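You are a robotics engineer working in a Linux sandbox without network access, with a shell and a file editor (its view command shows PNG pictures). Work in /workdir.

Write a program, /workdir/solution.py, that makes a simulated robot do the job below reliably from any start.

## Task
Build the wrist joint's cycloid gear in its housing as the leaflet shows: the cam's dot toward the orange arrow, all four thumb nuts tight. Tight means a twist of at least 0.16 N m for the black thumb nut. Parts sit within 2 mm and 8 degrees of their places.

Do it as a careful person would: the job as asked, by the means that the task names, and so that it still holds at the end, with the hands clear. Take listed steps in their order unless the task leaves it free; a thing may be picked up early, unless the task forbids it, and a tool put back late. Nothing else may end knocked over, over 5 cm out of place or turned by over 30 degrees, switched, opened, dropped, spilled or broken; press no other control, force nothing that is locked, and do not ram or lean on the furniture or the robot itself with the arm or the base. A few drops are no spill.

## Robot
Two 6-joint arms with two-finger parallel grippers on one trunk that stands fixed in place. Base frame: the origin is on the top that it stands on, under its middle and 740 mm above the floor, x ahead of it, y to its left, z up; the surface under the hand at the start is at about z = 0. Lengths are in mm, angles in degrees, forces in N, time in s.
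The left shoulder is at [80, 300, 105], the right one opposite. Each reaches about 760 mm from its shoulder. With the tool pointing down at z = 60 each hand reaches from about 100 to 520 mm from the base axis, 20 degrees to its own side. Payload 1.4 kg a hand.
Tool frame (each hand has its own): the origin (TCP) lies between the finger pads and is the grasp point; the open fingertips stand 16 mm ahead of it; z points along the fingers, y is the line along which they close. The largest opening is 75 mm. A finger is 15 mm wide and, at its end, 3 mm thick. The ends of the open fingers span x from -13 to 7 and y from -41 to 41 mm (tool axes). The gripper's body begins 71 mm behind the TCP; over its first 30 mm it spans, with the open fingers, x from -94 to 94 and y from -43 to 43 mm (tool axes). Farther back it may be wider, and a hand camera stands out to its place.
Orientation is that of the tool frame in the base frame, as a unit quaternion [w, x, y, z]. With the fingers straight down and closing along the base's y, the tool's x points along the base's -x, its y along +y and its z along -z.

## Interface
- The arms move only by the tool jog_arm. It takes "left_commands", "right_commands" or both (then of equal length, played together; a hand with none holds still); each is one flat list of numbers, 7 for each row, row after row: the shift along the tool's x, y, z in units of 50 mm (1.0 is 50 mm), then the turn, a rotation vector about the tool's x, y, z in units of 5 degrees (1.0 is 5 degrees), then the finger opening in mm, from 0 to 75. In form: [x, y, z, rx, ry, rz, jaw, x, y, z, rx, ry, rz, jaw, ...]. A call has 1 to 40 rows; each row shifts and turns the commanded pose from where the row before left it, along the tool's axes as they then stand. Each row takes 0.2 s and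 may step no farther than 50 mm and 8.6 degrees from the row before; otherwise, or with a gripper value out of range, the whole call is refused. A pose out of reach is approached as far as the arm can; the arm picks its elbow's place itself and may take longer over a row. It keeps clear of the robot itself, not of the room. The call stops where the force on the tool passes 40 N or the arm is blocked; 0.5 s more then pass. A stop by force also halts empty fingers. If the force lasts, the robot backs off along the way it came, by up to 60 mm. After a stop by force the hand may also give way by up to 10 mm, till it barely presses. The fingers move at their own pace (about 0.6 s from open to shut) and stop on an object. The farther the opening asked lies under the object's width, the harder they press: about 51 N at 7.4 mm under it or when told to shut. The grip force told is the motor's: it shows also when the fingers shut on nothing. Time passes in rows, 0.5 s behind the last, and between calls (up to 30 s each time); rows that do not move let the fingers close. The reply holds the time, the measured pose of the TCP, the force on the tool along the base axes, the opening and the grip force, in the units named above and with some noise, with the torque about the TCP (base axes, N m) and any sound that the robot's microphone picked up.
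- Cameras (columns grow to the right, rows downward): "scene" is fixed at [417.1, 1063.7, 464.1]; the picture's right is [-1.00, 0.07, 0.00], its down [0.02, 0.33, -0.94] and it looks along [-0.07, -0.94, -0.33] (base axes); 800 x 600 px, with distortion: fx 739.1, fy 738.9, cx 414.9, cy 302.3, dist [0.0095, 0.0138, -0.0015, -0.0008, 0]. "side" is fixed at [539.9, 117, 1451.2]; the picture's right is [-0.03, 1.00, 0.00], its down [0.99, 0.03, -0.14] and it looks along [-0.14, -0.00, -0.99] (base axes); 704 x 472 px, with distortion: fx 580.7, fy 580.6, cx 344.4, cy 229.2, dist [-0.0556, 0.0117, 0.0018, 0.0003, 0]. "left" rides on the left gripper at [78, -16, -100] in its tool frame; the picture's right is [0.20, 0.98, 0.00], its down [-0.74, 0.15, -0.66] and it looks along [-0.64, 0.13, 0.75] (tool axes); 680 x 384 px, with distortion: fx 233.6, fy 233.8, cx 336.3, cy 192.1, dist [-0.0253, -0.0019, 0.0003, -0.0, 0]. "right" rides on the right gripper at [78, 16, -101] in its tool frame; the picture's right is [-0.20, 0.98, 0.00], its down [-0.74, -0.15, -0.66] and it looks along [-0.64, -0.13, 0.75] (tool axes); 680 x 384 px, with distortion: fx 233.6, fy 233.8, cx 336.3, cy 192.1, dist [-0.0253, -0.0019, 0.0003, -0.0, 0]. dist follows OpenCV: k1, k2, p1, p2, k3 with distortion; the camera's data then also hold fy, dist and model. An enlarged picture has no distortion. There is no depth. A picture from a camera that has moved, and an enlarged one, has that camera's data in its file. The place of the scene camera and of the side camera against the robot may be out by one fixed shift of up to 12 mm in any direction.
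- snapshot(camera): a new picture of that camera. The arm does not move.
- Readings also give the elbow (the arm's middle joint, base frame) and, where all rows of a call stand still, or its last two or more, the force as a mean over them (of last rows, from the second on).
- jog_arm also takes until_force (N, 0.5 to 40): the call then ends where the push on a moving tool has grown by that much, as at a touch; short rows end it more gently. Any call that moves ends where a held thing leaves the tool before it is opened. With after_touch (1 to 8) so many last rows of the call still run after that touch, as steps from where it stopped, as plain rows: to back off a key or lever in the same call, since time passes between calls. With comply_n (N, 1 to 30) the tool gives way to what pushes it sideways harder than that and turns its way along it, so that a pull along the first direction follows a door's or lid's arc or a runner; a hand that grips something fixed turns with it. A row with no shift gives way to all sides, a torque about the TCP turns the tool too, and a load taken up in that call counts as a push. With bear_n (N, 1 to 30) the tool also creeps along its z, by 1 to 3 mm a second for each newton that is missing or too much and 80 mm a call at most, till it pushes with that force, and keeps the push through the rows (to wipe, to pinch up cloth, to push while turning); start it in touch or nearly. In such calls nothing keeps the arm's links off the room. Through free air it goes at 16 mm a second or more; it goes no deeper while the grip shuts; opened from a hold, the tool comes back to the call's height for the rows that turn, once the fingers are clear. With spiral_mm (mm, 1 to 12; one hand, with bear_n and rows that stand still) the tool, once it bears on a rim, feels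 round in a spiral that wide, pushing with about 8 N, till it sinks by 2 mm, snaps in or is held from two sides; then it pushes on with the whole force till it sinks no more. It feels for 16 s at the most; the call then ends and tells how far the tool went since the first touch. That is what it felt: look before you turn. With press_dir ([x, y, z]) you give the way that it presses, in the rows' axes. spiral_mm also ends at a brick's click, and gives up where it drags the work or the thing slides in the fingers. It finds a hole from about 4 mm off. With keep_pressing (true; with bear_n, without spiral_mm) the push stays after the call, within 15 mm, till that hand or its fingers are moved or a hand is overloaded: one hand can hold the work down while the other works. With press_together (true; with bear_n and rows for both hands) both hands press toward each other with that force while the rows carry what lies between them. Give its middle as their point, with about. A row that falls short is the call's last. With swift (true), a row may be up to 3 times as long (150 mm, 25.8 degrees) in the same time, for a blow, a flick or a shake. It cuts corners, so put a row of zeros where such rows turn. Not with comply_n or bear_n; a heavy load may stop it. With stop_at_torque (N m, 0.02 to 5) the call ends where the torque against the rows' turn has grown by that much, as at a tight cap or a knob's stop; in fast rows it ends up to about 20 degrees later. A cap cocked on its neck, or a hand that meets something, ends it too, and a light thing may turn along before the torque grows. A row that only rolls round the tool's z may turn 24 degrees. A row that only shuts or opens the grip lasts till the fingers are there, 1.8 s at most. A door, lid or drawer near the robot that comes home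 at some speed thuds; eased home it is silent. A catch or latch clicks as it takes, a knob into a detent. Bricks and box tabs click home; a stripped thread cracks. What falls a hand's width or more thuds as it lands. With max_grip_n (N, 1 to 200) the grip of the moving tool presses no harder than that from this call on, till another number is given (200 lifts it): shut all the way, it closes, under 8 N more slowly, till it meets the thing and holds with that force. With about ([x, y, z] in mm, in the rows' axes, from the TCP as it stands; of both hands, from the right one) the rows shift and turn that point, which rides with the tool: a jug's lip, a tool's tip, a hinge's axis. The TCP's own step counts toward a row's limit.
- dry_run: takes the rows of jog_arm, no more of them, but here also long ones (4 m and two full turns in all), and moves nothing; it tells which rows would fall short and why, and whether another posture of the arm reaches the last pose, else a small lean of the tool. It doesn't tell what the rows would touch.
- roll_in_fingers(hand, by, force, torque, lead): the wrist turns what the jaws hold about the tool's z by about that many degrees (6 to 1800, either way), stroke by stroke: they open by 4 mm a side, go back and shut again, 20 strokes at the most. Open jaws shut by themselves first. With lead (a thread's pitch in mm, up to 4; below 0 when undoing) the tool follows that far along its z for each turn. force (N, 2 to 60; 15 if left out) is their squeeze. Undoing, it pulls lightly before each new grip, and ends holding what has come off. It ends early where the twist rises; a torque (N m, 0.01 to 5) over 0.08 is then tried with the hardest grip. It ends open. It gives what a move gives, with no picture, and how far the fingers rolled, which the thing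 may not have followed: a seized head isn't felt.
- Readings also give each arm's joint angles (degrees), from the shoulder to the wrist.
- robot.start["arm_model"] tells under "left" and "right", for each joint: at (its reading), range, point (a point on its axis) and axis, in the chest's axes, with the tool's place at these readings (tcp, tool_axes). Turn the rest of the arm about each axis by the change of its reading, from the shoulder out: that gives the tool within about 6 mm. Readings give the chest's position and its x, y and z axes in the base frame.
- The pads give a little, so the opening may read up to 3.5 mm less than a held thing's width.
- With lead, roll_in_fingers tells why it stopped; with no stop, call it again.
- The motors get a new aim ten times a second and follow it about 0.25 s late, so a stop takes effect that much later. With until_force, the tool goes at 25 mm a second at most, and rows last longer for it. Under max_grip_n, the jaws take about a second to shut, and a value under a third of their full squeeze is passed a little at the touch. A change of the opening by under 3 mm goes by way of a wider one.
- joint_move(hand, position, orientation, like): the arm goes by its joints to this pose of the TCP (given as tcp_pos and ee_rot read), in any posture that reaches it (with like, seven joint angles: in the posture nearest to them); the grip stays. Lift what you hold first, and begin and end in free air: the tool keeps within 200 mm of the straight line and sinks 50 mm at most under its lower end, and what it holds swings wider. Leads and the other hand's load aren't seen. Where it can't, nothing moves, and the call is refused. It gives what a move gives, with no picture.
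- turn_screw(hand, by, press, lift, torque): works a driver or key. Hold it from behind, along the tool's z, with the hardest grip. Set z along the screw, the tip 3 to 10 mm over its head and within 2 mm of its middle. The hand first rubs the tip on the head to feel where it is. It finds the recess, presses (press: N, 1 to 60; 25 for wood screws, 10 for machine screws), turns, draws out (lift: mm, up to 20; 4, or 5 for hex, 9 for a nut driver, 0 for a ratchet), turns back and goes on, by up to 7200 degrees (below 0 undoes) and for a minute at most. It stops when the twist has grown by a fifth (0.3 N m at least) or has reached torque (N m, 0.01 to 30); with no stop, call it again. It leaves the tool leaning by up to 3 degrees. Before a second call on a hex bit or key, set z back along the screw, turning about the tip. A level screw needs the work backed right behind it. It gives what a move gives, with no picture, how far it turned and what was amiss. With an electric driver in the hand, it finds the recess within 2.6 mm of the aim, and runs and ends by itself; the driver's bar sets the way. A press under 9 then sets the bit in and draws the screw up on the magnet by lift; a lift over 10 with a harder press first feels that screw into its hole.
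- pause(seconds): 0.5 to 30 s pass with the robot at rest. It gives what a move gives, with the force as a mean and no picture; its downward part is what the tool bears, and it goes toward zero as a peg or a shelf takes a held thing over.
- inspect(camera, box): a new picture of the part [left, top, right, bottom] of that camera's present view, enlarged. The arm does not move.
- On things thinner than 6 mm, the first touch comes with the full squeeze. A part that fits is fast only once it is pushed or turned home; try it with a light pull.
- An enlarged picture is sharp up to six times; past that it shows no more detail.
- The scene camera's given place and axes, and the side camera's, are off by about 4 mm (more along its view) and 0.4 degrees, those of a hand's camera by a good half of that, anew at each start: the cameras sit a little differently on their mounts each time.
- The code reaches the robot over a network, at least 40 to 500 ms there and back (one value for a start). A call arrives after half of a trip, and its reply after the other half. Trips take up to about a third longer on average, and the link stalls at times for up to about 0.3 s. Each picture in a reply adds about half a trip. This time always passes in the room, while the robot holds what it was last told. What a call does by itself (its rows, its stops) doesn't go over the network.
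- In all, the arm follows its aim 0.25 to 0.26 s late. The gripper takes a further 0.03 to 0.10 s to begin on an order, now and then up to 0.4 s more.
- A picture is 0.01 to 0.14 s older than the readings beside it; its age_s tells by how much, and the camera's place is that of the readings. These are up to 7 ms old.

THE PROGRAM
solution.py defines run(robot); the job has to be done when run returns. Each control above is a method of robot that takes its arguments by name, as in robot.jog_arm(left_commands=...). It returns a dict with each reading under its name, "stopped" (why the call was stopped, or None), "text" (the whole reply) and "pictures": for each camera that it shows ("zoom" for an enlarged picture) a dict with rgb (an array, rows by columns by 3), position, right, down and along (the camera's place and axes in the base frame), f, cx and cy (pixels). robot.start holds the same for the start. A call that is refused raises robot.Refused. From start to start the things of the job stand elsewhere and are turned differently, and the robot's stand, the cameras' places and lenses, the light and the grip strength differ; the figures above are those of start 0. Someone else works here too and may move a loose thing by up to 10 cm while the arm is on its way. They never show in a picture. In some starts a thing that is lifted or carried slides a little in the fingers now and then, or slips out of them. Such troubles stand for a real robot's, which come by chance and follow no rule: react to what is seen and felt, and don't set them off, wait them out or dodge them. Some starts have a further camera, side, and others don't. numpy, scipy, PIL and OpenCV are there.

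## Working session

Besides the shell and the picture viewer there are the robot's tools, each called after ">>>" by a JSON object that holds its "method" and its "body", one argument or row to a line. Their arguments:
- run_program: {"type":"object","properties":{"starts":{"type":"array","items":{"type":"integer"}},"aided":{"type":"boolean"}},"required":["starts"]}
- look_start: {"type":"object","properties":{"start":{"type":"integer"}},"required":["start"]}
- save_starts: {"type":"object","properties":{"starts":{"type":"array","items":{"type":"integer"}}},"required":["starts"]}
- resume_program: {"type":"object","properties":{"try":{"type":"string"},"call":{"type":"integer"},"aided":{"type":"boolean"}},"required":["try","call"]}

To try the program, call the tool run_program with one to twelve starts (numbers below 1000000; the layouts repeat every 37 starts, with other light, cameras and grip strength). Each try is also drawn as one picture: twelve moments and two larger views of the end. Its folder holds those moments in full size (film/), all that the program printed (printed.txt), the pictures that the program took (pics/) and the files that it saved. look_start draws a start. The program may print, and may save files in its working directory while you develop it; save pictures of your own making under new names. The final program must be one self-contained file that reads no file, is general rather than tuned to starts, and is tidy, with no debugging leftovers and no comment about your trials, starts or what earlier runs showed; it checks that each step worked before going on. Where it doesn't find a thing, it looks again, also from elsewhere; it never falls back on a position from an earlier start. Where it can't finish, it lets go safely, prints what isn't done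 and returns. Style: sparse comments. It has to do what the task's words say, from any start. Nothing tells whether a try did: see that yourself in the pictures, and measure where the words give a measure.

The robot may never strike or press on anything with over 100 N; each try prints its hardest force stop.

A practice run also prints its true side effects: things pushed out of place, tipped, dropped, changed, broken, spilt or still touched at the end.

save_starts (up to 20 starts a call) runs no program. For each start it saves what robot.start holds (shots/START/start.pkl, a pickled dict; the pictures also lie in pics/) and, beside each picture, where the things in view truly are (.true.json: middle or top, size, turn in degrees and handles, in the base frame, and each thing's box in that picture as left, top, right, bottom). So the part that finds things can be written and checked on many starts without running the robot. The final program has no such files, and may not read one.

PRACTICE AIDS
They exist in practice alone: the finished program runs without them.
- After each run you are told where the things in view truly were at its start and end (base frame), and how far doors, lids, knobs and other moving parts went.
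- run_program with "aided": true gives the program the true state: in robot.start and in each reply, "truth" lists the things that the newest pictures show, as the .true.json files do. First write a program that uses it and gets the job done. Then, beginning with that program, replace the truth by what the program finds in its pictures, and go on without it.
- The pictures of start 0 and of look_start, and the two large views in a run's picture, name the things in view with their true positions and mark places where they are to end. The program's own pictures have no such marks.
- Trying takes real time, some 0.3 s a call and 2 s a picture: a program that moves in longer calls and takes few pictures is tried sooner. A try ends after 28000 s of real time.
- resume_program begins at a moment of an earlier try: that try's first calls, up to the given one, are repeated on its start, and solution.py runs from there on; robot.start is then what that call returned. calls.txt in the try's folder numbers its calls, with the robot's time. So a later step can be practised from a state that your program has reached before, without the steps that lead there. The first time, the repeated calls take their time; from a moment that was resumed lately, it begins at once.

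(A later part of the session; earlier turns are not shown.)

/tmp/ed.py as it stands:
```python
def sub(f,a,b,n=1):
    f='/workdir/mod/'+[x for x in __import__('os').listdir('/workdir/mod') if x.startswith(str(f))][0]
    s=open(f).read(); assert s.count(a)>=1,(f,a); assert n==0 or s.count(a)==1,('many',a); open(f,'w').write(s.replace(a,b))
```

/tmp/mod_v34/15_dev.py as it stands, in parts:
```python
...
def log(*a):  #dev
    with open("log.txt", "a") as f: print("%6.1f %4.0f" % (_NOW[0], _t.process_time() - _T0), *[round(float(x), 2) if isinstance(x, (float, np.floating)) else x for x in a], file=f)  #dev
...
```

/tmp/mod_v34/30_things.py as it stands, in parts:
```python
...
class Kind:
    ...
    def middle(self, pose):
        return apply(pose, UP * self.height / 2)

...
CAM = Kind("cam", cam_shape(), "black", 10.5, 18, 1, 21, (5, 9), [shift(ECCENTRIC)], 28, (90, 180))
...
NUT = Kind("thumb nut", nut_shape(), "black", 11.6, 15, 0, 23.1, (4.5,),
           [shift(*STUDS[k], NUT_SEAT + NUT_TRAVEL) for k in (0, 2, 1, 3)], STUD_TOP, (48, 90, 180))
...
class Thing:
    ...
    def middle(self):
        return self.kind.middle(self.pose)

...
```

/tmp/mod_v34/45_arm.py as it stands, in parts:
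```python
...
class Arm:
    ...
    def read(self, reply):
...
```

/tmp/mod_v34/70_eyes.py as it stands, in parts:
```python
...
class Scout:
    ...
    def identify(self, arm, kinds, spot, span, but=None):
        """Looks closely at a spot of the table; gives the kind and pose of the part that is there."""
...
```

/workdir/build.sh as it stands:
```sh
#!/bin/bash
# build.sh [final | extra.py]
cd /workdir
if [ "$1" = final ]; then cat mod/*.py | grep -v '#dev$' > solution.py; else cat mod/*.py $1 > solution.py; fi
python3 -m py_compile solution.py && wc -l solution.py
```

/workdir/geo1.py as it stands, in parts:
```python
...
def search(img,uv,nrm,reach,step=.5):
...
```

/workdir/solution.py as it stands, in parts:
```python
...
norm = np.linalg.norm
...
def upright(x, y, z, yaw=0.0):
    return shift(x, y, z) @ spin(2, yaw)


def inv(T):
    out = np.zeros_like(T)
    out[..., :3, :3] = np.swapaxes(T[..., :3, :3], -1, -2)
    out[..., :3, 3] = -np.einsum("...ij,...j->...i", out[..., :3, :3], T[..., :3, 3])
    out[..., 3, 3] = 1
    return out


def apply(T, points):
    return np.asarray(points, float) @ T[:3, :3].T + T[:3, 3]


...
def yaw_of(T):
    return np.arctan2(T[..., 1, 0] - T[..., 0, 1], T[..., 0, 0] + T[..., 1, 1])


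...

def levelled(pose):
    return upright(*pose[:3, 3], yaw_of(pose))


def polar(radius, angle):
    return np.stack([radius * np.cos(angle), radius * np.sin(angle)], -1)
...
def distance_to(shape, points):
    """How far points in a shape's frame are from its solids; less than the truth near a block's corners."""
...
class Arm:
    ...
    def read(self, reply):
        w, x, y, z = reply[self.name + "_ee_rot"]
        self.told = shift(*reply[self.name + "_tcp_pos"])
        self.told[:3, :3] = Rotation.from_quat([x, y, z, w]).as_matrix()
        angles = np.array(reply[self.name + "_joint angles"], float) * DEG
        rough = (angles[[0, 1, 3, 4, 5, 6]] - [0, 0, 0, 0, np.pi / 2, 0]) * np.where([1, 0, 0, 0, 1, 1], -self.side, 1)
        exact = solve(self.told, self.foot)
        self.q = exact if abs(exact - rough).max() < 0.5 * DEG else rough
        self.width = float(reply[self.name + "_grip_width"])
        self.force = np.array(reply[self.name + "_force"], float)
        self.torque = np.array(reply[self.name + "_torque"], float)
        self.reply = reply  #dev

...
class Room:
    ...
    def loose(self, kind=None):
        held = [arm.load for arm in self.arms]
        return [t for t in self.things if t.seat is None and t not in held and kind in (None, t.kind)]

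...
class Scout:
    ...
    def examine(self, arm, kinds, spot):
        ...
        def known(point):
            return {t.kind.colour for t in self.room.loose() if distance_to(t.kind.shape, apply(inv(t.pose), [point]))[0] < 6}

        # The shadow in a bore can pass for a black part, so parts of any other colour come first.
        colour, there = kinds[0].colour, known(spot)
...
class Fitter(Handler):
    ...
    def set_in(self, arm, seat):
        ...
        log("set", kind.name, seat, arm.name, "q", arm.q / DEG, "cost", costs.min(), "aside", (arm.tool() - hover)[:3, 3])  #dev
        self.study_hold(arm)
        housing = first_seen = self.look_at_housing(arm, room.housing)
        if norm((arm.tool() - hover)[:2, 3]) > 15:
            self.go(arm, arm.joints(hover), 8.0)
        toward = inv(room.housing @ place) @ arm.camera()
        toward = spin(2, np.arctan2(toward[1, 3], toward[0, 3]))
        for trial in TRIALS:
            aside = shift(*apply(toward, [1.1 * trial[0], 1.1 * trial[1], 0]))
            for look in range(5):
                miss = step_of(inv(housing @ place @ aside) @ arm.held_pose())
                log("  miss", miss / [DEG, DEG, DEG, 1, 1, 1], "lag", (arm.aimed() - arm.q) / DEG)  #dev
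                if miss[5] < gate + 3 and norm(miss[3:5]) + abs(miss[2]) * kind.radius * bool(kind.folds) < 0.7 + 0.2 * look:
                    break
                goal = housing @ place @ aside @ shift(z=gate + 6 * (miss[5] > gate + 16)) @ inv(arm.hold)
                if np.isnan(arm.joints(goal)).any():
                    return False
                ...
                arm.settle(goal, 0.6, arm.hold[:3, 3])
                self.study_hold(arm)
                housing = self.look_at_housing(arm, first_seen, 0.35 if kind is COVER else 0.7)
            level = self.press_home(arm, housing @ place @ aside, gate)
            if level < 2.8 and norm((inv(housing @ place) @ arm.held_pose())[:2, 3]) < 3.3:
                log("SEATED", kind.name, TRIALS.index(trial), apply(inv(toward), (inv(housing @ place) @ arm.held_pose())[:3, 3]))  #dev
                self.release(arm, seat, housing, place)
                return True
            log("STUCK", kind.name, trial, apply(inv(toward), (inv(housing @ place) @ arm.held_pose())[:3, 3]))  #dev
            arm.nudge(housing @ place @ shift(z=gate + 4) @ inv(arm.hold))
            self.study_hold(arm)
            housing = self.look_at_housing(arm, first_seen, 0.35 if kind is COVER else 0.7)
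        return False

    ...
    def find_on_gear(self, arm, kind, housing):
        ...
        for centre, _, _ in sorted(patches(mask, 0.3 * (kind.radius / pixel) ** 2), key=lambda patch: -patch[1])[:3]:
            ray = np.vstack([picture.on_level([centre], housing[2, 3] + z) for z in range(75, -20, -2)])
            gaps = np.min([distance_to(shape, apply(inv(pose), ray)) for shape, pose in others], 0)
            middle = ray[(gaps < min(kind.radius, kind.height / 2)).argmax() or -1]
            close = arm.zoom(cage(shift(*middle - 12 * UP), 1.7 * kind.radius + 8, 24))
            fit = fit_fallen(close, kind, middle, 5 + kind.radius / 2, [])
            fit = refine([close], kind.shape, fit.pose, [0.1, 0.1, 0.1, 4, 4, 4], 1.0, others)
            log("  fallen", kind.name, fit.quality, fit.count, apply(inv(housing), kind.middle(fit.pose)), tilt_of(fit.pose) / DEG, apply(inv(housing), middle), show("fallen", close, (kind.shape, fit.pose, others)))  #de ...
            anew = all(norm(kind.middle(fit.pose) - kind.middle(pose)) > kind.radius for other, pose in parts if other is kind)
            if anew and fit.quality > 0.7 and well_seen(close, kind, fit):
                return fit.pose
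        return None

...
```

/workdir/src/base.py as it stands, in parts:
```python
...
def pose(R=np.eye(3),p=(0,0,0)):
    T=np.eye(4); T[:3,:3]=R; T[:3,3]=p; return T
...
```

View /workdir/v/a.png

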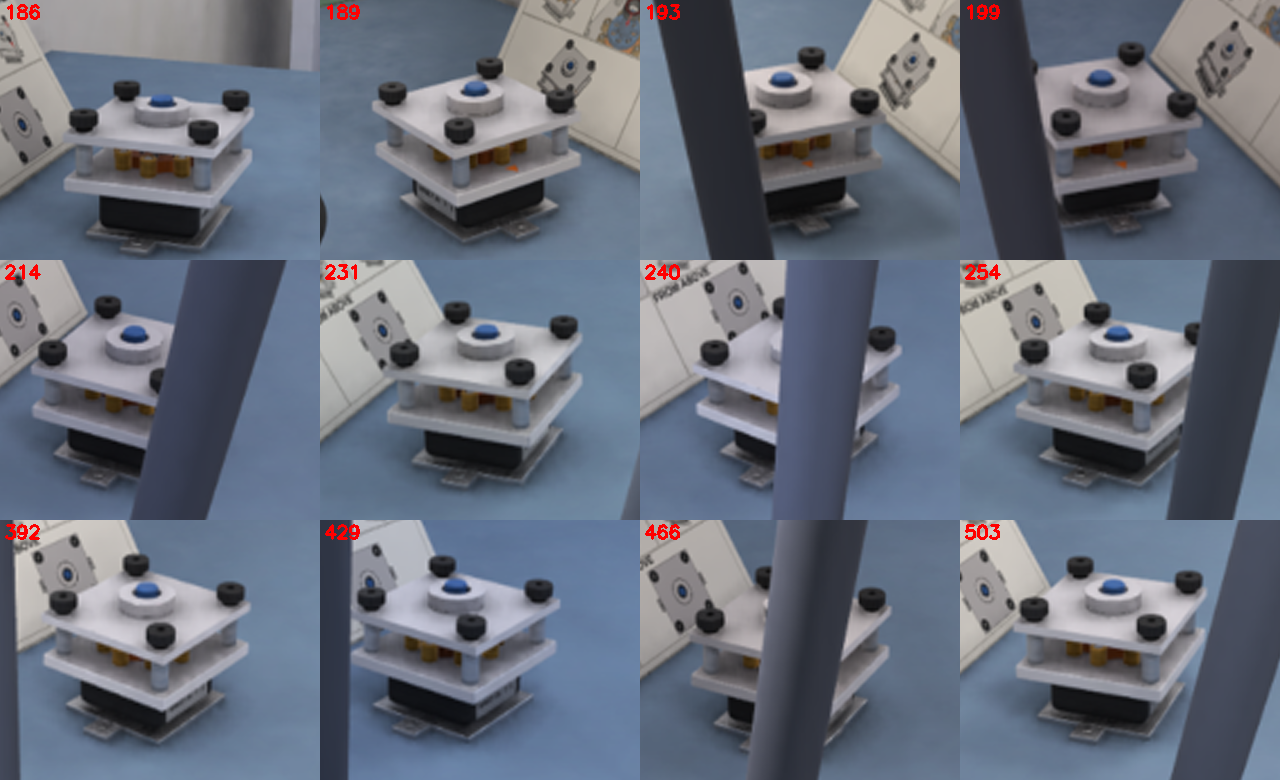

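```bash
cd /workdir; awk '$1>=526 && $1<=622' runs/034_start199/log.txt | cut -c1-190 | head -90
```

```text
 526.2   88     steer [ 0.32 -0.19 43.15] -> [ 0.21 -0.8  -2.92] lag [ 0.14 -0.27 -0.36  0.44  0.08  0.07] [-1.   0.8 -0.8]
 526.2   88   look 0.88 474 [-0.03  0.04 -0.19  1.51  0.47 -0.26] 159
 526.2   88   misfit roller 1.0 99 160
 526.2   88 SITS roller [ 0.04 -0.02  0.    0.01  0.18  0.3 ]
 526.2   89 PLAN roller 7 4.53 True 10.0
 531.3   89   ident roller 0 0.98 109 [670.49 318.18  -0.69] -0.0 161
 531.3   89 sight roller left  q [ 0.79 44.02 65.02 26.26  0.25  3.62] moved [ 0.    0.   -0.   -4.5   2.26 -0.69] lag [-0.31 -0.18  0.28  0.06 -0.17 -0.48]
 534.0   89     steer [  3.63  -0.83 -25.22] -> [1.28 1.09 2.49] lag [-0.07  0.11  0.16  0.13  0.06 -0.24] [ 0.   0.7 -0.2]
 535.4   89     steer [  3.38  -1.09 -14.63] -> [-0.44  1.61  0.72] lag [-0.17  0.4  -0.7   0.59 -0.12 -0.27] [-0.1  0.8  0.5]
 536.4   89     settle [ 1.49 -1.61 -3.55] -> [ 0.85  0.14 -0.15]
 537.4   89     settle [ 0.85  0.14 -0.15] -> [ 0.85 -0.06 -0.15]
 538.4   89     settle [ 0.85 -0.06 -0.15] -> [-1.18 -0.38 -0.23]
 538.4   89   at [-1.01  0.36  0.61] lag [-0.09  0.34 -0.64  0.57  0.2  -0.04]
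 540.3   89   soft 13.6 5.6
 541.5   89   width 12.9 57.2 [-1.49 -0.53  0.09]
 543.1   89     steer [-8.33  0.53 17.74] -> [ 0.36  0.37 -4.94] lag [-0.01 -0.5  -0.14  0.43  0.1   0.05] [3.6 1.1 0.7]
 544.7   89     steer [-8.24 -0.37 25.48] -> [-2.13  0.64 -2.82] lag [-0.09 -0.65 -0.19 -0.06  0.1   0.2 ] [ 0.7 -0.3  0.1]
 544.7   90   hold roller 0.86 86 [ 1.24  0.36 -1.18] [-0.03 -0.26 -0.14] 162
 548.5   90 set roller 7 left q [-44.76 -15.85 121.23  37.85 -25.63 -29.56] cost 0.67 aside [ 1.55  3.6  -1.97]
 548.5   90   hold roller 0.91 86 [ 1.11  0.43 -0.86] [ 0.01  0.24 -0.33] 163
 548.5   90   look 0.8 480 [ 0.47 -0.46  0.02  0.29  1.15  1.88] 164
 548.5   90   miss [ 0.86  0.98  0.1   1.54  4.6  55.24] lag [-1.05 -0.13 -0.18  0.14 -0.52 -0.6 ]
 551.3   90     steer [ -2.26  -4.45 -27.76] -> [-2.47 -2.99  1.81] lag [-0.17  0.24 -0.21  0.07 -0.14 -0.12] [0.3 0.2 1.3]
 552.3   90     settle [ 2.33  3.12 -4.85] -> [1.36 1.59 0.53]
 553.3   90     settle [1.36 1.59 0.53] -> [0.65 0.07 1.14]
 554.4   90     settle [0.65 0.07 1.14] -> [ 0.3  -0.24  1.35]
 554.4   90   hold roller 0.85 41 [ 1.06  0.31 -0.71] [ 0.02  0.57 -0.2 ] 165
 554.4   91   look 0.77 456 [-0.06  0.01  0.3  -1.05 -0.17  0.25] 166
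 554.4   91   miss [-0.23  0.54  0.   -0.14 -0.77 23.08] lag [ 0.19 -0.28 -0.44  0.28  0.2   0.15]
 556.6   91     settle [ 0.2   0.71 -4.59] -> [ 0.76  2.21 -1.58]
 557.5   91     settle [ 0.76  2.21 -1.58] -> [-0.85 -0.81 -0.47]
 558.5   91     settle [-0.85 -0.81 -0.47] -> [ 0.49 -1.03  0.68]
 558.5   91   look 0.74 416 [-0.03  0.    0.13 -0.2  -0.07  0.42] 167
 558.5   91   miss [ 0.09  0.24  0.33  0.7   1.88 18.1 ] lag [-0.12 -0.17 -0.42  0.31 -0.21 -0.02]
 560.7   91     settle [-0.86 -1.81  0.42] -> [-0.13 -0.29  0.47]
 560.7   91   look 0.73 422 [-0.09 -0.01  0.02  0.74  0.26  0.55] 168
 560.7   91   miss [-0.02 -0.2   0.41  1.19  1.26 18.25] lag [-0.07 -0.23 -0.46  0.49  0.06  0.15]
 562.9   91     settle [-1.3  -1.15  0.27] -> [ 0.   -0.95  0.93]
 563.8   91     settle [ 0.   -0.95  0.93] -> [ 0.78 -0.19  0.93]
 564.8   91     settle [ 0.78 -0.19  0.93] -> [ 0.09 -0.27 -0.17]
 564.8   92   SLID [-0.08  7.28 -0.8  -2.07 -0.08 -0.16]
 564.8   92   hold roller 0.83 42 [0. 0. 0.] [-0.  0. -0.] 169
 564.8   92   look 0.75 442 [-0.04  0.    0.11 -0.08  0.05  0.4 ] 170
 564.8   92   miss [ 0.01  7.3  -0.82 -2.54 -0.53 18.79] lag [-0.11 -0.14 -0.71  0.6   0.11 -0.  ]
 567.6   92     settle [ 2.57  0.3  -0.29] -> [ 1.11  0.4  -0.34]
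 568.7   92     settle [ 1.11  0.4  -0.34] -> [-0.09 -0.64  0.37]
 569.6   92     settle [-0.09 -0.64  0.37] -> [-0.19 -0.64  0.38]
 569.6   92   look 0.69 427 [ 0.03  0.04  0.1   0.96 -0.11  0.74] 171
 572.6   92     push 6.5 [-0.78 -1.62  0.01  2.14 -3.32 15.46] [0.  0.3 1.5]
 574.2   92     push 3.46 [-1.16 -2.31  0.05  4.65 -5.2  14.3 ] [ 0.4 -0.4  1.9]
 574.2   92 STUCK roller (0, 0) [-4.1   5.65 14.3 ]
 575.5   92     steer [-3.39  5.18  8.35] -> [-3.15  2.02 -8.84] lag [ 0.23  0.15 -1.01  1.46  0.51  0.14] [ 0.4 -1.3  0.3]
 575.5   93   look 0.72 422 [-0.06 -0.02  0.37 -0.46 -0.53  0.64] 172
 575.5   93   miss [ 0.43  0.73 -0.44 -3.68  0.86 13.98] lag [ 0.12  0.11 -0.94  1.52  0.44  0.02]
 577.8   93     settle [ 3.6  -1.1   4.53] -> [ 3.57 -1.06  2.57]
 578.8   93     settle [ 3.57 -1.06  2.57] -> [ 1.1  -0.98  0.7 ]
 580.0   93     settle [ 1.1  -0.98  0.7 ] -> [ 0.17  1.41 -1.17]
 580.0   93   hold roller 0.78 37 [ 0.01  0.15 -0.02] [-0.01  0.21 -0.13] 173
 580.0   94   look 0.61 450 [ 0.13 -0.09  0.14 -0.38  0.23  0.5 ] 174
 580.0   94   miss [ 0.17  0.34 -0.1   0.98 -0.25 20.13] lag [-0.09 -0.22 -0.18  0.19 -0.28 -0.29]
 582.4   94     settle [-0.95  0.31 -1.63] -> [ 0.55 -1.1   0.99]
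 583.4   94     settle [ 0.55 -1.1   0.99] -> [-0.22 -0.47  0.74]
 584.4   94     settle [-0.22 -0.47  0.74] -> [-0.32  0.08 -0.25]
 584.4   94   hold roller 0.75 36 [-0.02 -0.01 -0.05] [-0.01  0.17  0.01] 175
 584.4   94   look 0.68 454 [-0.16 -0.06  0.27 -0.52 -0.37  0.73] 176
 584.4   94   miss [-0.27 -0.17 -0.16  1.19 -0.82 18.87] lag [-0.15 -0.41 -0.25  0.24 -0.06 -0.21]
 586.8   94     settle [-1.12  0.91 -0.37] -> [-0.06  1.09 -0.24]
 587.7   94     settle [-0.06  1.09 -0.24] -> [ 1.15 -0.16  0.61]
 588.7   94     settle [ 1.15 -0.16  0.61] -> [ 0.72 -0.35 -0.8 ]
 588.7   95   look 0.71 426 [-0.2  -0.08  0.11  0.91 -0.14  0.64] 177
 588.7   95   miss [ 0.04 -0.24  0.32  0.83  1.54 19.69] lag [ 0.09  0.06 -0.56  0.35  0.18  0.14]
 590.9   95     settle [-0.96 -1.48 -1.17] -> [-0.13  0.02 -0.31]
 590.9   95   look 0.67 433 [-0.   -0.07  0.11  0.4  -0.11  0.62] 178
 590.9   95   miss [ 0.17  0.05 -0.11  0.56  0.41 19.43] lag [-0.12  0.16 -0.57  0.49 -0.03 -0.27]
 593.9   95     push 6.5 [-0.67 -1.06  0.07  4.77 -3.56 14.61] [0.5 1.2 1.6]
 595.3   95     push 2.61 [-1.   -1.45  0.28  6.11 -5.13 10.78] [ 1.9  0.4 -0.1]
 596.7   95     push -1.22 [-1.36 -1.56  0.24  6.68 -5.51  7.44] [ 0.3 -0.6  0.4]
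 598.3   95     push -4.5 [-1.65 -1.73  0.34  7.02 -6.05  3.02] [ 1.4 -2.   0.4]
 599.7   95     push -4.5 [-1.76 -1.74  0.3   6.76 -6.51  3.12] [ 0.5 -0.9 -0.4]
 599.7   95 STUCK roller (0, 0) [-6.06  7.17  3.12]
 601.3   95     steer [-5.58  6.64 19.47] -> [-5.65  2.43 -6.82] lag [ 0.29 -0.13 -0.36  0.62 -0.04  0.46] [-0.6  1.7 -1.4]
 601.3   95   look 0.7 412 [-0.03 -0.    0.17  0.56 -0.3   1.02] 179
 601.3   95   miss [ 0.96  1.71 -0.36 -4.35  3.31 15.88] lag [-0.04 -0.09 -0.21  0.53 -0.33  0.16]
 603.4   95     settle [ 4.06 -3.63  2.66] -> [ 1.9  -3.4   1.75]
 604.5   95     settle [ 1.9  -3.4   1.75] -> [ 2.06 -1.75  2.29]
 605.5   95     settle [ 2.06 -1.75  2.29] -> [-1.4  -0.   -0.57]
 605.5   96   SLID [ -0.72 -10.53   6.48  -0.3   -0.41   1.54]
 605.5   96   hold roller 0.86 35 [0. 0. 0.] [ 0. -0. -0.] 180
 605.5   96   look 0.69 439 [-0.15 -0.04  0.24 -0.17 -0.27  0.55] 181
 605.5   96   miss [ -0.87 -10.84   6.65   0.54  -0.75  20.91] lag [-0.13 -0.23 -0.38  0.27 -0.02  0.03]
```

```bash
cd /workdir; python3 - <<'E'
import re,glob,numpy as np
o=[]
for f in glob.glob('runs/03[234]*/log.txt'):
    L=open(f).read().split('\n')
    for a,b in zip(L,L[1:]):
        m=re.search(r'ident cam 0 ([\d.]+) (\d+)',a); n=re.search(r'ident thumb nut 0 ([\d.]+) (\d+)',b)
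        if m and n: o.append((float(m[1]),int(m[2]),float(n[1]),int(n[2])))
o=np.array(o)
nut=o[(o[:,2]>0.85)&(o[:,3]>60)&(o[:,2]>o[:,0])]
print(len(nut),np.percentile(nut[:,0],[10,50,90,97,100]))
cam=o[(o[:,0]>0.85)&(o[:,1]>60)&(o[:,2]<o[:,0])]
print(len(cam),np.percentile(cam[:,2],[10,50,90,97,100]))
print(o[(o[:,0]>0.7)&(o[:,2]>0.7)])
E
```

```text
73 [0.48   0.56   0.638  0.6684 0.69  ]
43 [0.47   0.57   0.722  0.7448 0.76  ]
[[  0.81  57.     0.97  34.  ]
 [  0.98 120.     0.73  84.  ]
 [  0.95 121.     0.73  62.  ]
 [  0.99 119.     0.73  84.  ]
 [  0.96 112.     0.75  77.  ]
 [  0.97 119.     0.76  84.  ]]
```

```bash
cd /workdir; python3 - <<'E'
import sys; sys.path.insert(0,'/tmp')
from ed import sub
sub(80,'''            pose = self.identify(arm, [kind], thing.middle(), 12, thing)[1]
            if pose is None:
                return None
''','''            found, pose = self.identify(arm, [CAM, NUT] if kind is CAM else [kind], thing.middle(), 12, thing)
            if found is not kind:
                return None
''')
E
./build.sh final; sed -n 1,94p mod/30_things.py; cat mod/40_body.py; sed -n 80,141p mod/60_room.py
```

```text
2396 solution.py
# ---------------------------------------------------------------- the things of the job

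# The housing's frame: origin on top of its plate, x toward the arrow, y toward the leaflet.
PLATE_HEIGHT = 56.0
ECCENTRIC = 2.5
PINS = ring_of(8, 36.3)
STUDS = ring_of(4, 50.5 * np.sqrt(2), np.pi / 4)
DISC_PINS = ring_of(7, 18.6, np.pi / 7)
STUD_TOP = 50.15
COVER_SEAT = 30.0
NUT_SEAT = 38.0
NUT_TRAVEL = 6.0
THREAD_PITCH = 1.0


def housing_shape():
    shape = Shape()
    shape.plate(63, -12, 0)
    shape.blocks.append(box_planes([-52, -52, -PLATE_HEIGHT], [52, 52, -12]))
    arrow = [(47.5, -6, 0), (59.5, 0, 0), (47.5, 6, 0)]
    for k in range(3):
        shape.line(arrow[k - 1], arrow[k], 2.0)
    for pin in PINS:
        shape.post(3.5, 0, 14.8, pin)
        shape.circle(3.5, 0, pin)
        shape.circle(2.3, 16, pin)
    for stud in STUDS:
        shape.post(7, 0, 29.75, stud)
        shape.post(2.9, 29.75, STUD_TOP - 1, stud)
        for radius, z in ((7, 0), (7, 29.75), (2.9, 29.75), (1.95, STUD_TOP)):
            shape.circle(radius, z, stud)
    shape.post(4.75, 0, 17.4, outline=False)
    shape.post(2.8, 17.4, 27)
    shape.circle(4.75, 0, span=2.1)
    shape.circle(4.75, 17.4, span=2.1)
    shape.circle(1.6, 28)
    return shape


def roller_shape():
    shape = Shape()
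    shape.post(7, 1.05, 14.95)
    for radius, z in ((7, 1.05), (5.95, 0), (4.5, 0)):
        shape.circle(radius, z)
        shape.circle(radius, 16 - z)
    shape.circle(3.8, 15.3, side=-1)
    return shape


def cam_shape():
    shape = Shape()
    shape.post(10.5, 0, 16.1)
    shape.post(9.45, 16.1, 18, outline=False)
    shape.circle(10.5, 0)
    shape.circle(10.5, 16.1, side=1)
    shape.circle(9.45, 18)
    shape.circle(2.45, 18, (6.4, 0))
    for z in (0, 18):
        shape.circle(5.35, z, (-ECCENTRIC, 0), span=2.24)
        shape.line((-ECCENTRIC - 3.4, -4.1, z), (-ECCENTRIC - 3.4, 4.1, z), 1.5)
    return shape


def disc_shape():
    shape = Shape()
    t = (np.arange(112) + 0.5) * 2 * np.pi / 112
    out = np.c_[unit(polar(36.3, t) - polar(8 * ECCENTRIC, 8 * t)), 0 * t]
    rim = np.c_[polar(36.3, t) - polar(ECCENTRIC, 8 * t), 0 * t] - 7.63 * out
    shape.curve(rim + 10 * UP, np.cross(UP, out))
    shape.curve(rim, np.cross(UP, out), out)
    shape.circle(10.85, 10)
    shape.post(26.3, 0, 10, outline=False)
    for pin in DISC_PINS:
        shape.post(8, 0, 10, unit(pin) * 23.3, outline=False)
        shape.post(2.5, 10, 23.5, pin)
        shape.circle(2.5, 10, pin)
        shape.circle(1.5, 24.5, pin)
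    return shape


def flange_shape():
    shape = Shape()
    shape.post(28, 0, 7.05)
    shape.post(12.4, 7.05, 10.9, outline=False)
    shape.post(9.5, 10.9, 38.65)
    for radius, z in ((28, 0), (28, 7.05), (12.4, 7.05), (12.4, 10.9), (9.5, 10.9), (8.05, 40.1)):
        shape.circle(radius, z)
    for hole in DISC_PINS:
        shape.circle(5.58, 7.05, hole)
        shape.circle(5.58, 0, hole)
    return shape


def bearing_shape():
# ---------------------------------------------------------------- the robot's body

LINKS = [(2, (0, 0, 0)), (1, (20, 0, 105)), (1, (0, 0, 264)), (1, (-60, 0, 245)), (0, (0, 0, 74)), (2, (0, 0, 35.3))]
FLANGE_TO_TCP = (44, 0, 131)
LOWEST = np.array([-140, -80, 12, -87, -70, -116]) * DEG
HIGHEST = np.array([140, 115, 170, 87, 70, 116]) * DEG
READY = np.array([0, -35, 100, 85, 0, 0]) * DEG
# A finger at steps along the tool's z: how far it flares toward -x and how thick it is.
FINGER = [(16, -5.5, 3), (9, -11, 4), (2, -16.5, 5.5), (-9, -25, 7.5), (-20, -35, 11), (-31, -45, 16), (-43, -61, 21),
          (-55, -94, 27)]


def frames(q, base):
    """The poses of the six links and of the tool, stacked on the third axis from the end."""
    T, out = shift(*base), []
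    for k, (axis, offset) in enumerate(LINKS):
        T = T @ shift(*offset) @ spin(axis, q[..., k])
        out.append(T)
    return np.stack(out + [T @ shift(*FLANGE_TO_TCP)], -3)


def solve(T, base):
    """The joint angles for tool poses, with the elbow up; NaN where out of reach."""
    wrist = (T @ shift(-44, 0, -166.3))[..., :3, 3] - base
    turn = np.arctan2(wrist[..., 1], wrist[..., 0])
    M = spin(2, -turn) @ T
    swing = np.arcsin(np.clip(-M[..., 1, 2], -1, 1))
    pitch = np.arctan2(M[..., 0, 2], M[..., 2, 2]) % (2 * np.pi)
    roll = yaw_of(spin(0, -swing) @ spin(1, -pitch) @ M)
    out, up = norm(wrist[..., :2], axis=-1) - 20 - 74 * np.sin(pitch), wrist[..., 2] - 105 - 74 * np.cos(pitch)
    upper, fore = 264.0, np.hypot(245, 60)
    cosine = (out ** 2 + up ** 2 - upper ** 2 - fore ** 2) / (2 * upper * fore)
    bend = np.arccos(np.where(abs(cosine) <= 1, cosine, np.nan))
    shoulder = np.arctan2(out, up) - np.arctan2(fore * np.sin(bend), upper + fore * np.cos(bend))
    elbow = bend + np.arctan2(60, 245)
    return np.stack([turn, shoulder, elbow, pitch - shoulder - elbow, swing, roll], -1)


def body_balls(side, jaw):
    """Balls that fill the arm: rows of link number, centre and radius."""
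    balls = [(1, 0, 0, z, 44) for z in (130, 195, 264)] + [(2, -45, 0, 50, 46)]
    balls += [(2, -60, 0, z, 42) for z in (105, 150, 200, 245)]
    balls += [(3, 0, 0, 35, 38), (3, -55, 0, 74, 45), (4, 0, 0, 0, 40), (4, 0, 0, 35, 36)]
    balls += [(6, -44, 0, -105, 36), (6, -80, 0, -102, 20), (6, 86, -18 * side, -109, 19)]
    balls += [(6, x, -side * (x + 40) / 8, -112, 10) for x in (0, 20, 40, 60)]
    balls += [(6, x, y, -80, 18) for x in (-80, -42, -5) for y in (-30, 30)]
    for z, flare, thick in FINGER:
        radius = thick / 2
        for x in np.linspace(flare + radius, 7 - radius, 4):
            balls += [(6, x, way * (jaw / 2 + radius), min(z, 16 - radius), radius) for way in (-1, 1)]
    return np.array(balls, float)


def hand_shape(jaw):
    """What the hand hides from its own camera, in the tool's frame."""
    shape = Shape()
    shape.blocks.append(box_planes([-96, -jaw / 2 - 40, -92], [13, jaw / 2 + 40, -60]))
    for (z0, x0, t0), (z1, x1, t1) in zip([FINGER[k] for k in (0, 3, 5)], [FINGER[k] for k in (3, 5, 7)]):
        for way in (-1, 1):
            flare, back = unit(np.array([z1 - z0, 0, x0 - x1])), unit(np.array([0, way * (z0 - z1), t1 - t0]))
            shape.blocks.append(np.array([
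                [1, 0, 0, -8], [0, 0, 1, -z0 - 1], [0, 0, -1, z1 - 6], [0, -way, 0, jaw / 2 - 0.3],
                [*flare, -flare @ (x0, 0, z0) - 1], [*back, -back @ (0, way * (jaw / 2 + t0), z0) - 1]]))
    return shape


def fingertip_shape():
    """The outlines of the wide open fingertips, in the tool's frame."""
    shape = Shape()
    for way in (-1, 1):
        for a, b in (((6.5, 40.3, 14), (6.5, 44.1, -7)), ((-5.5, 37.8, 14), (-26.4, 38.8, -7)),
                     ((5, 37.5, 13.8), (-3, 37.5, 13.8)), ((6.7, 38.1, 13.8), (6.7, 40.2, 13.8))):
            shape.line(np.multiply(a, (1, way, 1)), np.multiply(b, (1, way, 1)), 1.2)
    return shape


def distance_to(shape, points):
    """How far points in a shape's frame are from its solids; less than the truth near a block's corners."""
    nearest = np.full(len(points), np.inf)
    for x, y, radius, bottom, top in shape.posts:
        out = np.hypot(points[:, 0] - x, points[:, 1] - y) - radius
        over = np.maximum(bottom - points[:, 2], points[:, 2] - top)
        nearest = np.minimum(nearest, np.hypot(out.clip(0), over.clip(0)) + np.maximum(out, over).clip(None, 0))
    for planes in shape.blocks:
        nearest = np.minimum(nearest, (points @ planes[:, :3].T + planes[:, 3]).max(1))
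    return nearest


def leaflet_shape():
    """The leaflet on its stand; the origin is the middle of its lower edge."""
    shape = Shape()
    slope = np.array([0, np.sin(30 * DEG), np.cos(30 * DEG)])
    corners = [np.array([x, 0, 3]) + slope * up for x, up in ((-210, 0), (210, 0), (210, 297), (-210, 297))]
    for k in range(4):
        shape.line(corners[k - 1], corners[k], 8.0)
    face, back = [0, -slope[2], slope[1], -1.0], [0, slope[2], -slope[1], -5.0]
    shape.blocks += [np.r_[box_planes([-209, 0, -5], [209, 175, 258]), [face, back]],
                     np.r_[box_planes([-110, 0, -5], [110, 175, 258]), [face]], box_planes([-209, 0, -5], [209, 175, 3])]
    return shape


def solid(posts=(), boxes=()):
    shape = Shape()
    shape.posts, shape.blocks = list(posts), [box_planes(*box) for box in boxes]
    return shape


FINGERTIPS = fingertip_shape()
LEAFLET = leaflet_shape()
LEAFLET_PLACE = shift(0, 145, -PLATE_HEIGHT)
WALL = solid(boxes=[([-2000, 362, -100], [2000, 900, 2000])])
POLE = [(solid([(0, 0, 54, 0, 50), (0, 0, 44, 0, 115)]), np.eye(4)),
        (solid([(0, 0, 26, 0, 900)]), shift(-4, 0, 100) @ spin(1, -18.6 * DEG))]
ARM_FOOT = solid([(0, 0, 44, 0, 60), (5, 0, 56, 55, 150)], [([-38, -103, -5], [38, 103, 4])])
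BODY_BOXES = solid(boxes=[([-40, -40, 0], [40, 40, 115])]
                   + [([22, y - 103, 0], [98, y + 103, 65]) for y in (-300, 300)])
HOUSING_FOOT = solid(boxes=[([-58, -58, -56], [58, 58, -49]), ([-77, -12, -56], [77, 12, -45])])
PLATE_MARGIN = solid(boxes=[([-67, -67, -13], [67, 67, -1])])
HOUSING_BULK = solid([(0, 0, 46, 0, 27)] + [(*stud, 8, 0, 52) for stud in STUDS], [([-64, -64, -56], [64, 64, 1])])


            apart = norm(centres[:, mine, None] - theirs[:, None], axis=-1) - radii[mine, None] - size - berth
            gaps[:, mine] = np.minimum(gaps[:, mine], apart.min(-1))
        return gaps.min(1)

    def crowding(self, arm, q, jaw):
        """How deep the hand comes into the space that the robot keeps free round its own body."""
        centres, radii, link = self.balls(arm, q, jaw)
        hand = centres[:, link == 6]
        gaps = distance_to(BODY_BOXES, hand.reshape(-1, 3)).reshape(hand.shape[:2]) - radii[link == 6]
        return (17 - gaps.min(1)).clip(0)

    def route(self, arm, goal, berth, rng):
        """Corners of a short way in joint space that keeps a berth, less only near its ends."""
        load, jaw = arm.cargo(), max(arm.jaw, arm.width)
        ends = np.array([arm.aimed(), goal])
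        end_gaps = self.clearance(arm, ends, jaw, load)
        end_tools = arm.tool(ends)
        weights = np.array([1, 1, 0.8, 0.7, 0.6, 0.5])

        def free(q):
            away = norm(arm.tool(q)[:, None, :3, 3] - end_tools[:, :3, 3], axis=-1)
            needed = np.minimum(berth, (end_gaps - 1 - 0.15 * end_gaps.clip(0) + 0.08 * away).min(1))
            return self.clearance(arm, q, jaw, load, enough=berth + 1) >= needed

        def passable(a, b):
            return free(np.linspace(a, b, 3 + int(norm((b - a) * weights) / DEG / 1.2))).all()

        if passable(*ends):
            return ends[1:]
        raised = np.vstack([arm.joints(shift(z=rise) @ end_tools @ spin(1, -lean * DEG))
                            for rise, lean in ((30, 0), (60, 0), (60, 12), (110, 15), (170, 30))])
        swung = np.vstack([ends + np.array([turn, -rise, 0, 0, 0, 0]) * DEG for turn, rise in product((-8, 8), (1.5, 12))])
        nodes = np.r_[ends, raised[~np.isnan(raised[:, 0])], swung.clip(LOWEST, HIGHEST)]
        checked = {}
        for spread in (0.1, 0.25, 0.5):
            blend = rng.random((40, 1))
            extra = ends[0] + blend * (ends[1] - ends[0])
            extra[:, 1:4] += rng.random((40, 1)) * (READY[1:4] - extra[:, 1:4])
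            extra = np.clip(extra + rng.normal(0, spread, extra.shape), LOWEST, HIGHEST)
            extra = extra[(arm.strain(extra) < 0.5) & (extra[:, 1:4].sum(1) < 3.6)]
            nodes = np.r_[nodes, extra[free(extra)]]
            lengths = norm((nodes[:, None] - nodes) * weights, axis=-1) + 0.05
            for _ in range(60):
                for edge, good in checked.items():
                    if not good:
                        lengths[edge] = lengths[edge[::-1]] = np.inf
                before = dijkstra(lengths, indices=1, return_predecessors=True)[1]
                if before[0] < 0:
                    break
                way = [0]
                while way[-1] != 1:
                    way.append(before[way[-1]])
                for edge in zip(way, way[1:]):
                    if edge not in checked:
                        checked[edge] = passable(*nodes[list(edge)])
                    if not checked[edge]:
                        break
                else:
                    return nodes[way[1:]]
        raise Trouble(f"no free way for the {arm.name} arm")
```

```bash
cd /workdir; python3 - <<'E'
import ast,re,collections
s=open('solution.py').read(); t=ast.parse(s)
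words=collections.Counter(re.findall(r'[A-Za-z_]\w*',s))
for n in ast.walk(t):
    if isinstance(n,(ast.FunctionDef,ast.ClassDef)) and words[n.name]<2: print('unused def',n.name)
    if isinstance(n,ast.Attribute) and isinstance(n.ctx,ast.Store):
        if not any(isinstance(m,ast.Attribute) and m.attr==n.attr and isinstance(m.ctx,ast.Load) for m in ast.walk(t)): print('attr never read',n.attr)
for n in t.body:
    if isinstance(n,ast.Assign):
        for x in ast.walk(n.targets[0]):
            if isinstance(x,ast.Name) and words[x.id]<2: print('unused const',x.id)
    if isinstance(n,(ast.Import,ast.ImportFrom)):
        for a in n.names:
            if words[a.asname or a.name]<2: print('unused import',a.name)
for f in ast.walk(t):
    if isinstance(f,ast.FunctionDef):
        st={x.id for x in ast.walk(f) if isinstance(x,ast.Name) and isinstance(x.ctx,ast.Store)}|{a.arg for a in f.args.args}
        ld={x.id for x in ast.walk(f) if isinstance(x,ast.Name) and isinstance(x.ctx,ast.Load)}
        if st-ld-{'_','self'}: print('unused local',f.name,st-ld-{'_','self'})
import builtins
defined={x.id for x in ast.walk(t) if isinstance(x,ast.Name) and isinstance(x.ctx,ast.Store)}|{x.name for x in ast.walk(t) if isinstance(x,(ast.FunctionDef,ast.ClassDef))}|{x.arg for x in ast.walk(t) if isinstance(x,ast.arg)}|{(a.asname or a.name) for x in ast.walk(t) if isinstance(x,(ast.Import,ast.ImportFrom)) for a in x.names}|set(dir(builtins))|{x.name for x in ast.walk(t) if isinstance(x,ast.ExceptHandler)}
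print('undefined',{x.id for x in ast.walk(t) if isinstance(x,ast.Name)}-defined)
print('long',[(i+1,len(l)) for i,l in enumerate(s.split('\n')) if len(l)>125])
print([i for i,l in enumerate(s.split('\n')) if l!=l.rstrip()], '\n\n\n\n' in s)
E
grep -n "#" solution.py | cut -c1-170; grep -n "open(\|pickle\|print(" solution.py
```

```text
unused def levelled
unused def run
attr never read force
undefined set()
long [(1496, 126), (2164, 127)]
[] False
27:# ---------------------------------------------------------------- geometry
102:# ---------------------------------------------------------------- pictures and edge fitting
360:# ---------------------------------------------------------------- the things of the job
362:# The housing's frame: origin on top of its plate, x toward the arrow, y toward the leaflet.
491:    folds: int        # turns about its axis that leave it alike; 0 if it is round
492:    width: float      # between the fingers
493:    tips: tuple       # heights over its foot at which the fingertips may stand, the best first
494:    seats: list       # in the housing's frame
495:    mouth: float      # height of its foot over the plate where it first meets something
496:    lies: tuple       # tilts in degrees at which it can lie after a fall
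542:# ---------------------------------------------------------------- the robot's body
549:# A finger at steps along the tool's z: how far it flares toward -x and how thick it is.
663:# ---------------------------------------------------------------- one arm
668:    # Doubts about the joints' zeros, the foot's place and the camera's seat.
683:        self.drags = [0.06]  # twists that the joints' friction showed while a nut ran free
788:    # ---- pictures
812:    # ---- moves
858:        # The readings' error may change only slowly, or the true joints fall behind.
904:# ---------------------------------------------------------------- colours
980:        # Till it is calibrated, the camera may look a good deal higher or lower than it is read.
991:# ---------------------------------------------------------------- what stands where
1132:# ---------------------------------------------------------------- getting about and looking
1134:# Spots of the table in the housing's frame; a row of them runs close along each edge of its plate.
1300:    # ---- the housing
1434:    # ---- loose parts
1498:        # The shadow in a bore can pass for a black part, so parts of any other colour come first.
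1562:# ---------------------------------------------------------------- choosing grasps
1592:    # The disc is taken by two of its pins, as its rim has to go between the rollers.
1596:        # How far the fingers' ends pass the part's axis, just under its top.
1602:        # With a corner of the cover toward it, the camera still sees two edges of the housing.
1770:# ---------------------------------------------------------------- taking up and putting down
1772:# How the hand sidles up to a part that it cannot come down on: how far aside and how high.
1851:        # Gently at first: a part that is caught by its edge would shoot out under the full squeeze.
2031:# ---------------------------------------------------------------- setting parts in
2033:# Where to aim beside the seat on each try: toward the camera and across, in units of the part's leeway.
2122:    # ---- parts that fell on the housing
2179:    # ---- the thumb nuts
2250:# ---------------------------------------------------------------- the job
845:            print(f"the {self.name} arm stays as it is: {refusal}")
2345:            print(f"Mishap: {trouble}.")
2393:            print(f"Giving up: {trouble}.")
2395:    print("Not done: " + ", ".join(builder.undone()) + "." if builder.undone() else "The gear is built.")
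```

```bash
cd /workdir; python3 - <<'E'
import sys; sys.path.insert(0,'/tmp')
from ed import sub
sub(10,'''def levelled(pose):
    return upright(*pose[:3, 3], yaw_of(pose))


''','')
sub(45,'''reply[self.name + "_force"], float)
''','''reply[self.name + "_force"], float)  #dev
''')
sub(45,"  # twists that the joints' friction showed while a nut ran free","  # the twist of the joints' friction, read anew while a nut runs free")
sub(45,'''print(f"the {self.name} arm stays as it is: {refusal}")''','''print(f"The {self.name} arm stays as it is: {refusal}")''')
sub(70,'''            return {t.kind.colour for t in self.room.loose() if distance_to(t.kind.shape, apply(inv(t.pose), [point]))[0] < 6}
''','''            return {t.kind.colour for t in self.room.loose()
                    if distance_to(t.kind.shape, apply(inv(t.pose), [point]))[0] < 6}
''')
sub(85,'''            anew = all(norm(kind.middle(fit.pose) - kind.middle(pose)) > kind.radius for other, pose in parts if other is kind)
            if anew and fit.quality''','''            apart = [norm(kind.middle(fit.pose) - kind.middle(pose)) for other, pose in parts if other is kind]
            if min(apart, default=np.inf) > kind.radius and fit.quality''')
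sub(85,"TRIALS","AIMS",0)
sub(85,"for trial in AIMS:","for aim in AIMS:")
sub(85,"[1.1 * trial[0], 1.1 * trial[1], 0]","[1.1 * aim[0], 1.1 * aim[1], 0]")
sub(85,"AIMS.index(trial)","AIMS.index(aim)")
sub(85,"kind.name, trial, apply","kind.name, aim, apply")
sub(85,"# Where to aim beside the seat on each try: toward the camera and across, in units of the part's leeway.","# Where to aim beside the seat while a part sticks: toward the camera and across, in units of its leeway.")
E
./build.sh final; grep -n -i "trial" solution.py; grep -h "heard" runs/03[234]*/log.txt | sed 's/.*heard/heard/' | sort | uniq -c; python3 - <<'E'
import re,glob,numpy as np
last=[];free=[]
for f in glob.glob('/workdir/runs/03[234]*/log.txt'):
    t=[]
    for l in open(f):
        m=re.search(r'turn \d+ \[ *(\S+) +(\S+) +(\S+) *\]',l)
        if m: t.append(float(m[3]))
        m=re.search(r' NUT (\S+) .* (True|False)',l)
        if m:
            if m[2]=='True' and float(m[1])<1.8: last.append((t[-2:] if len(t)>1 else t*2))
            elif t and float(m[1])>1.5: free+=t
            t=[]
last=np.array(last); print(len(last),np.percentile(last[:,0],[0,5,50,95,100]),np.percentile(last[:,1],[0,5,50,95,100]),np.percentile(free,[0,5,50,95,99,100]))
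E
```

```text
2392 solution.py
      6 heard: thud
140 [0.22  0.25  0.32  0.451 0.58 ] [0.25  0.27  0.405 0.561 0.7  ] [-0.05 -0.01  0.03  0.07  0.09  0.12]
```

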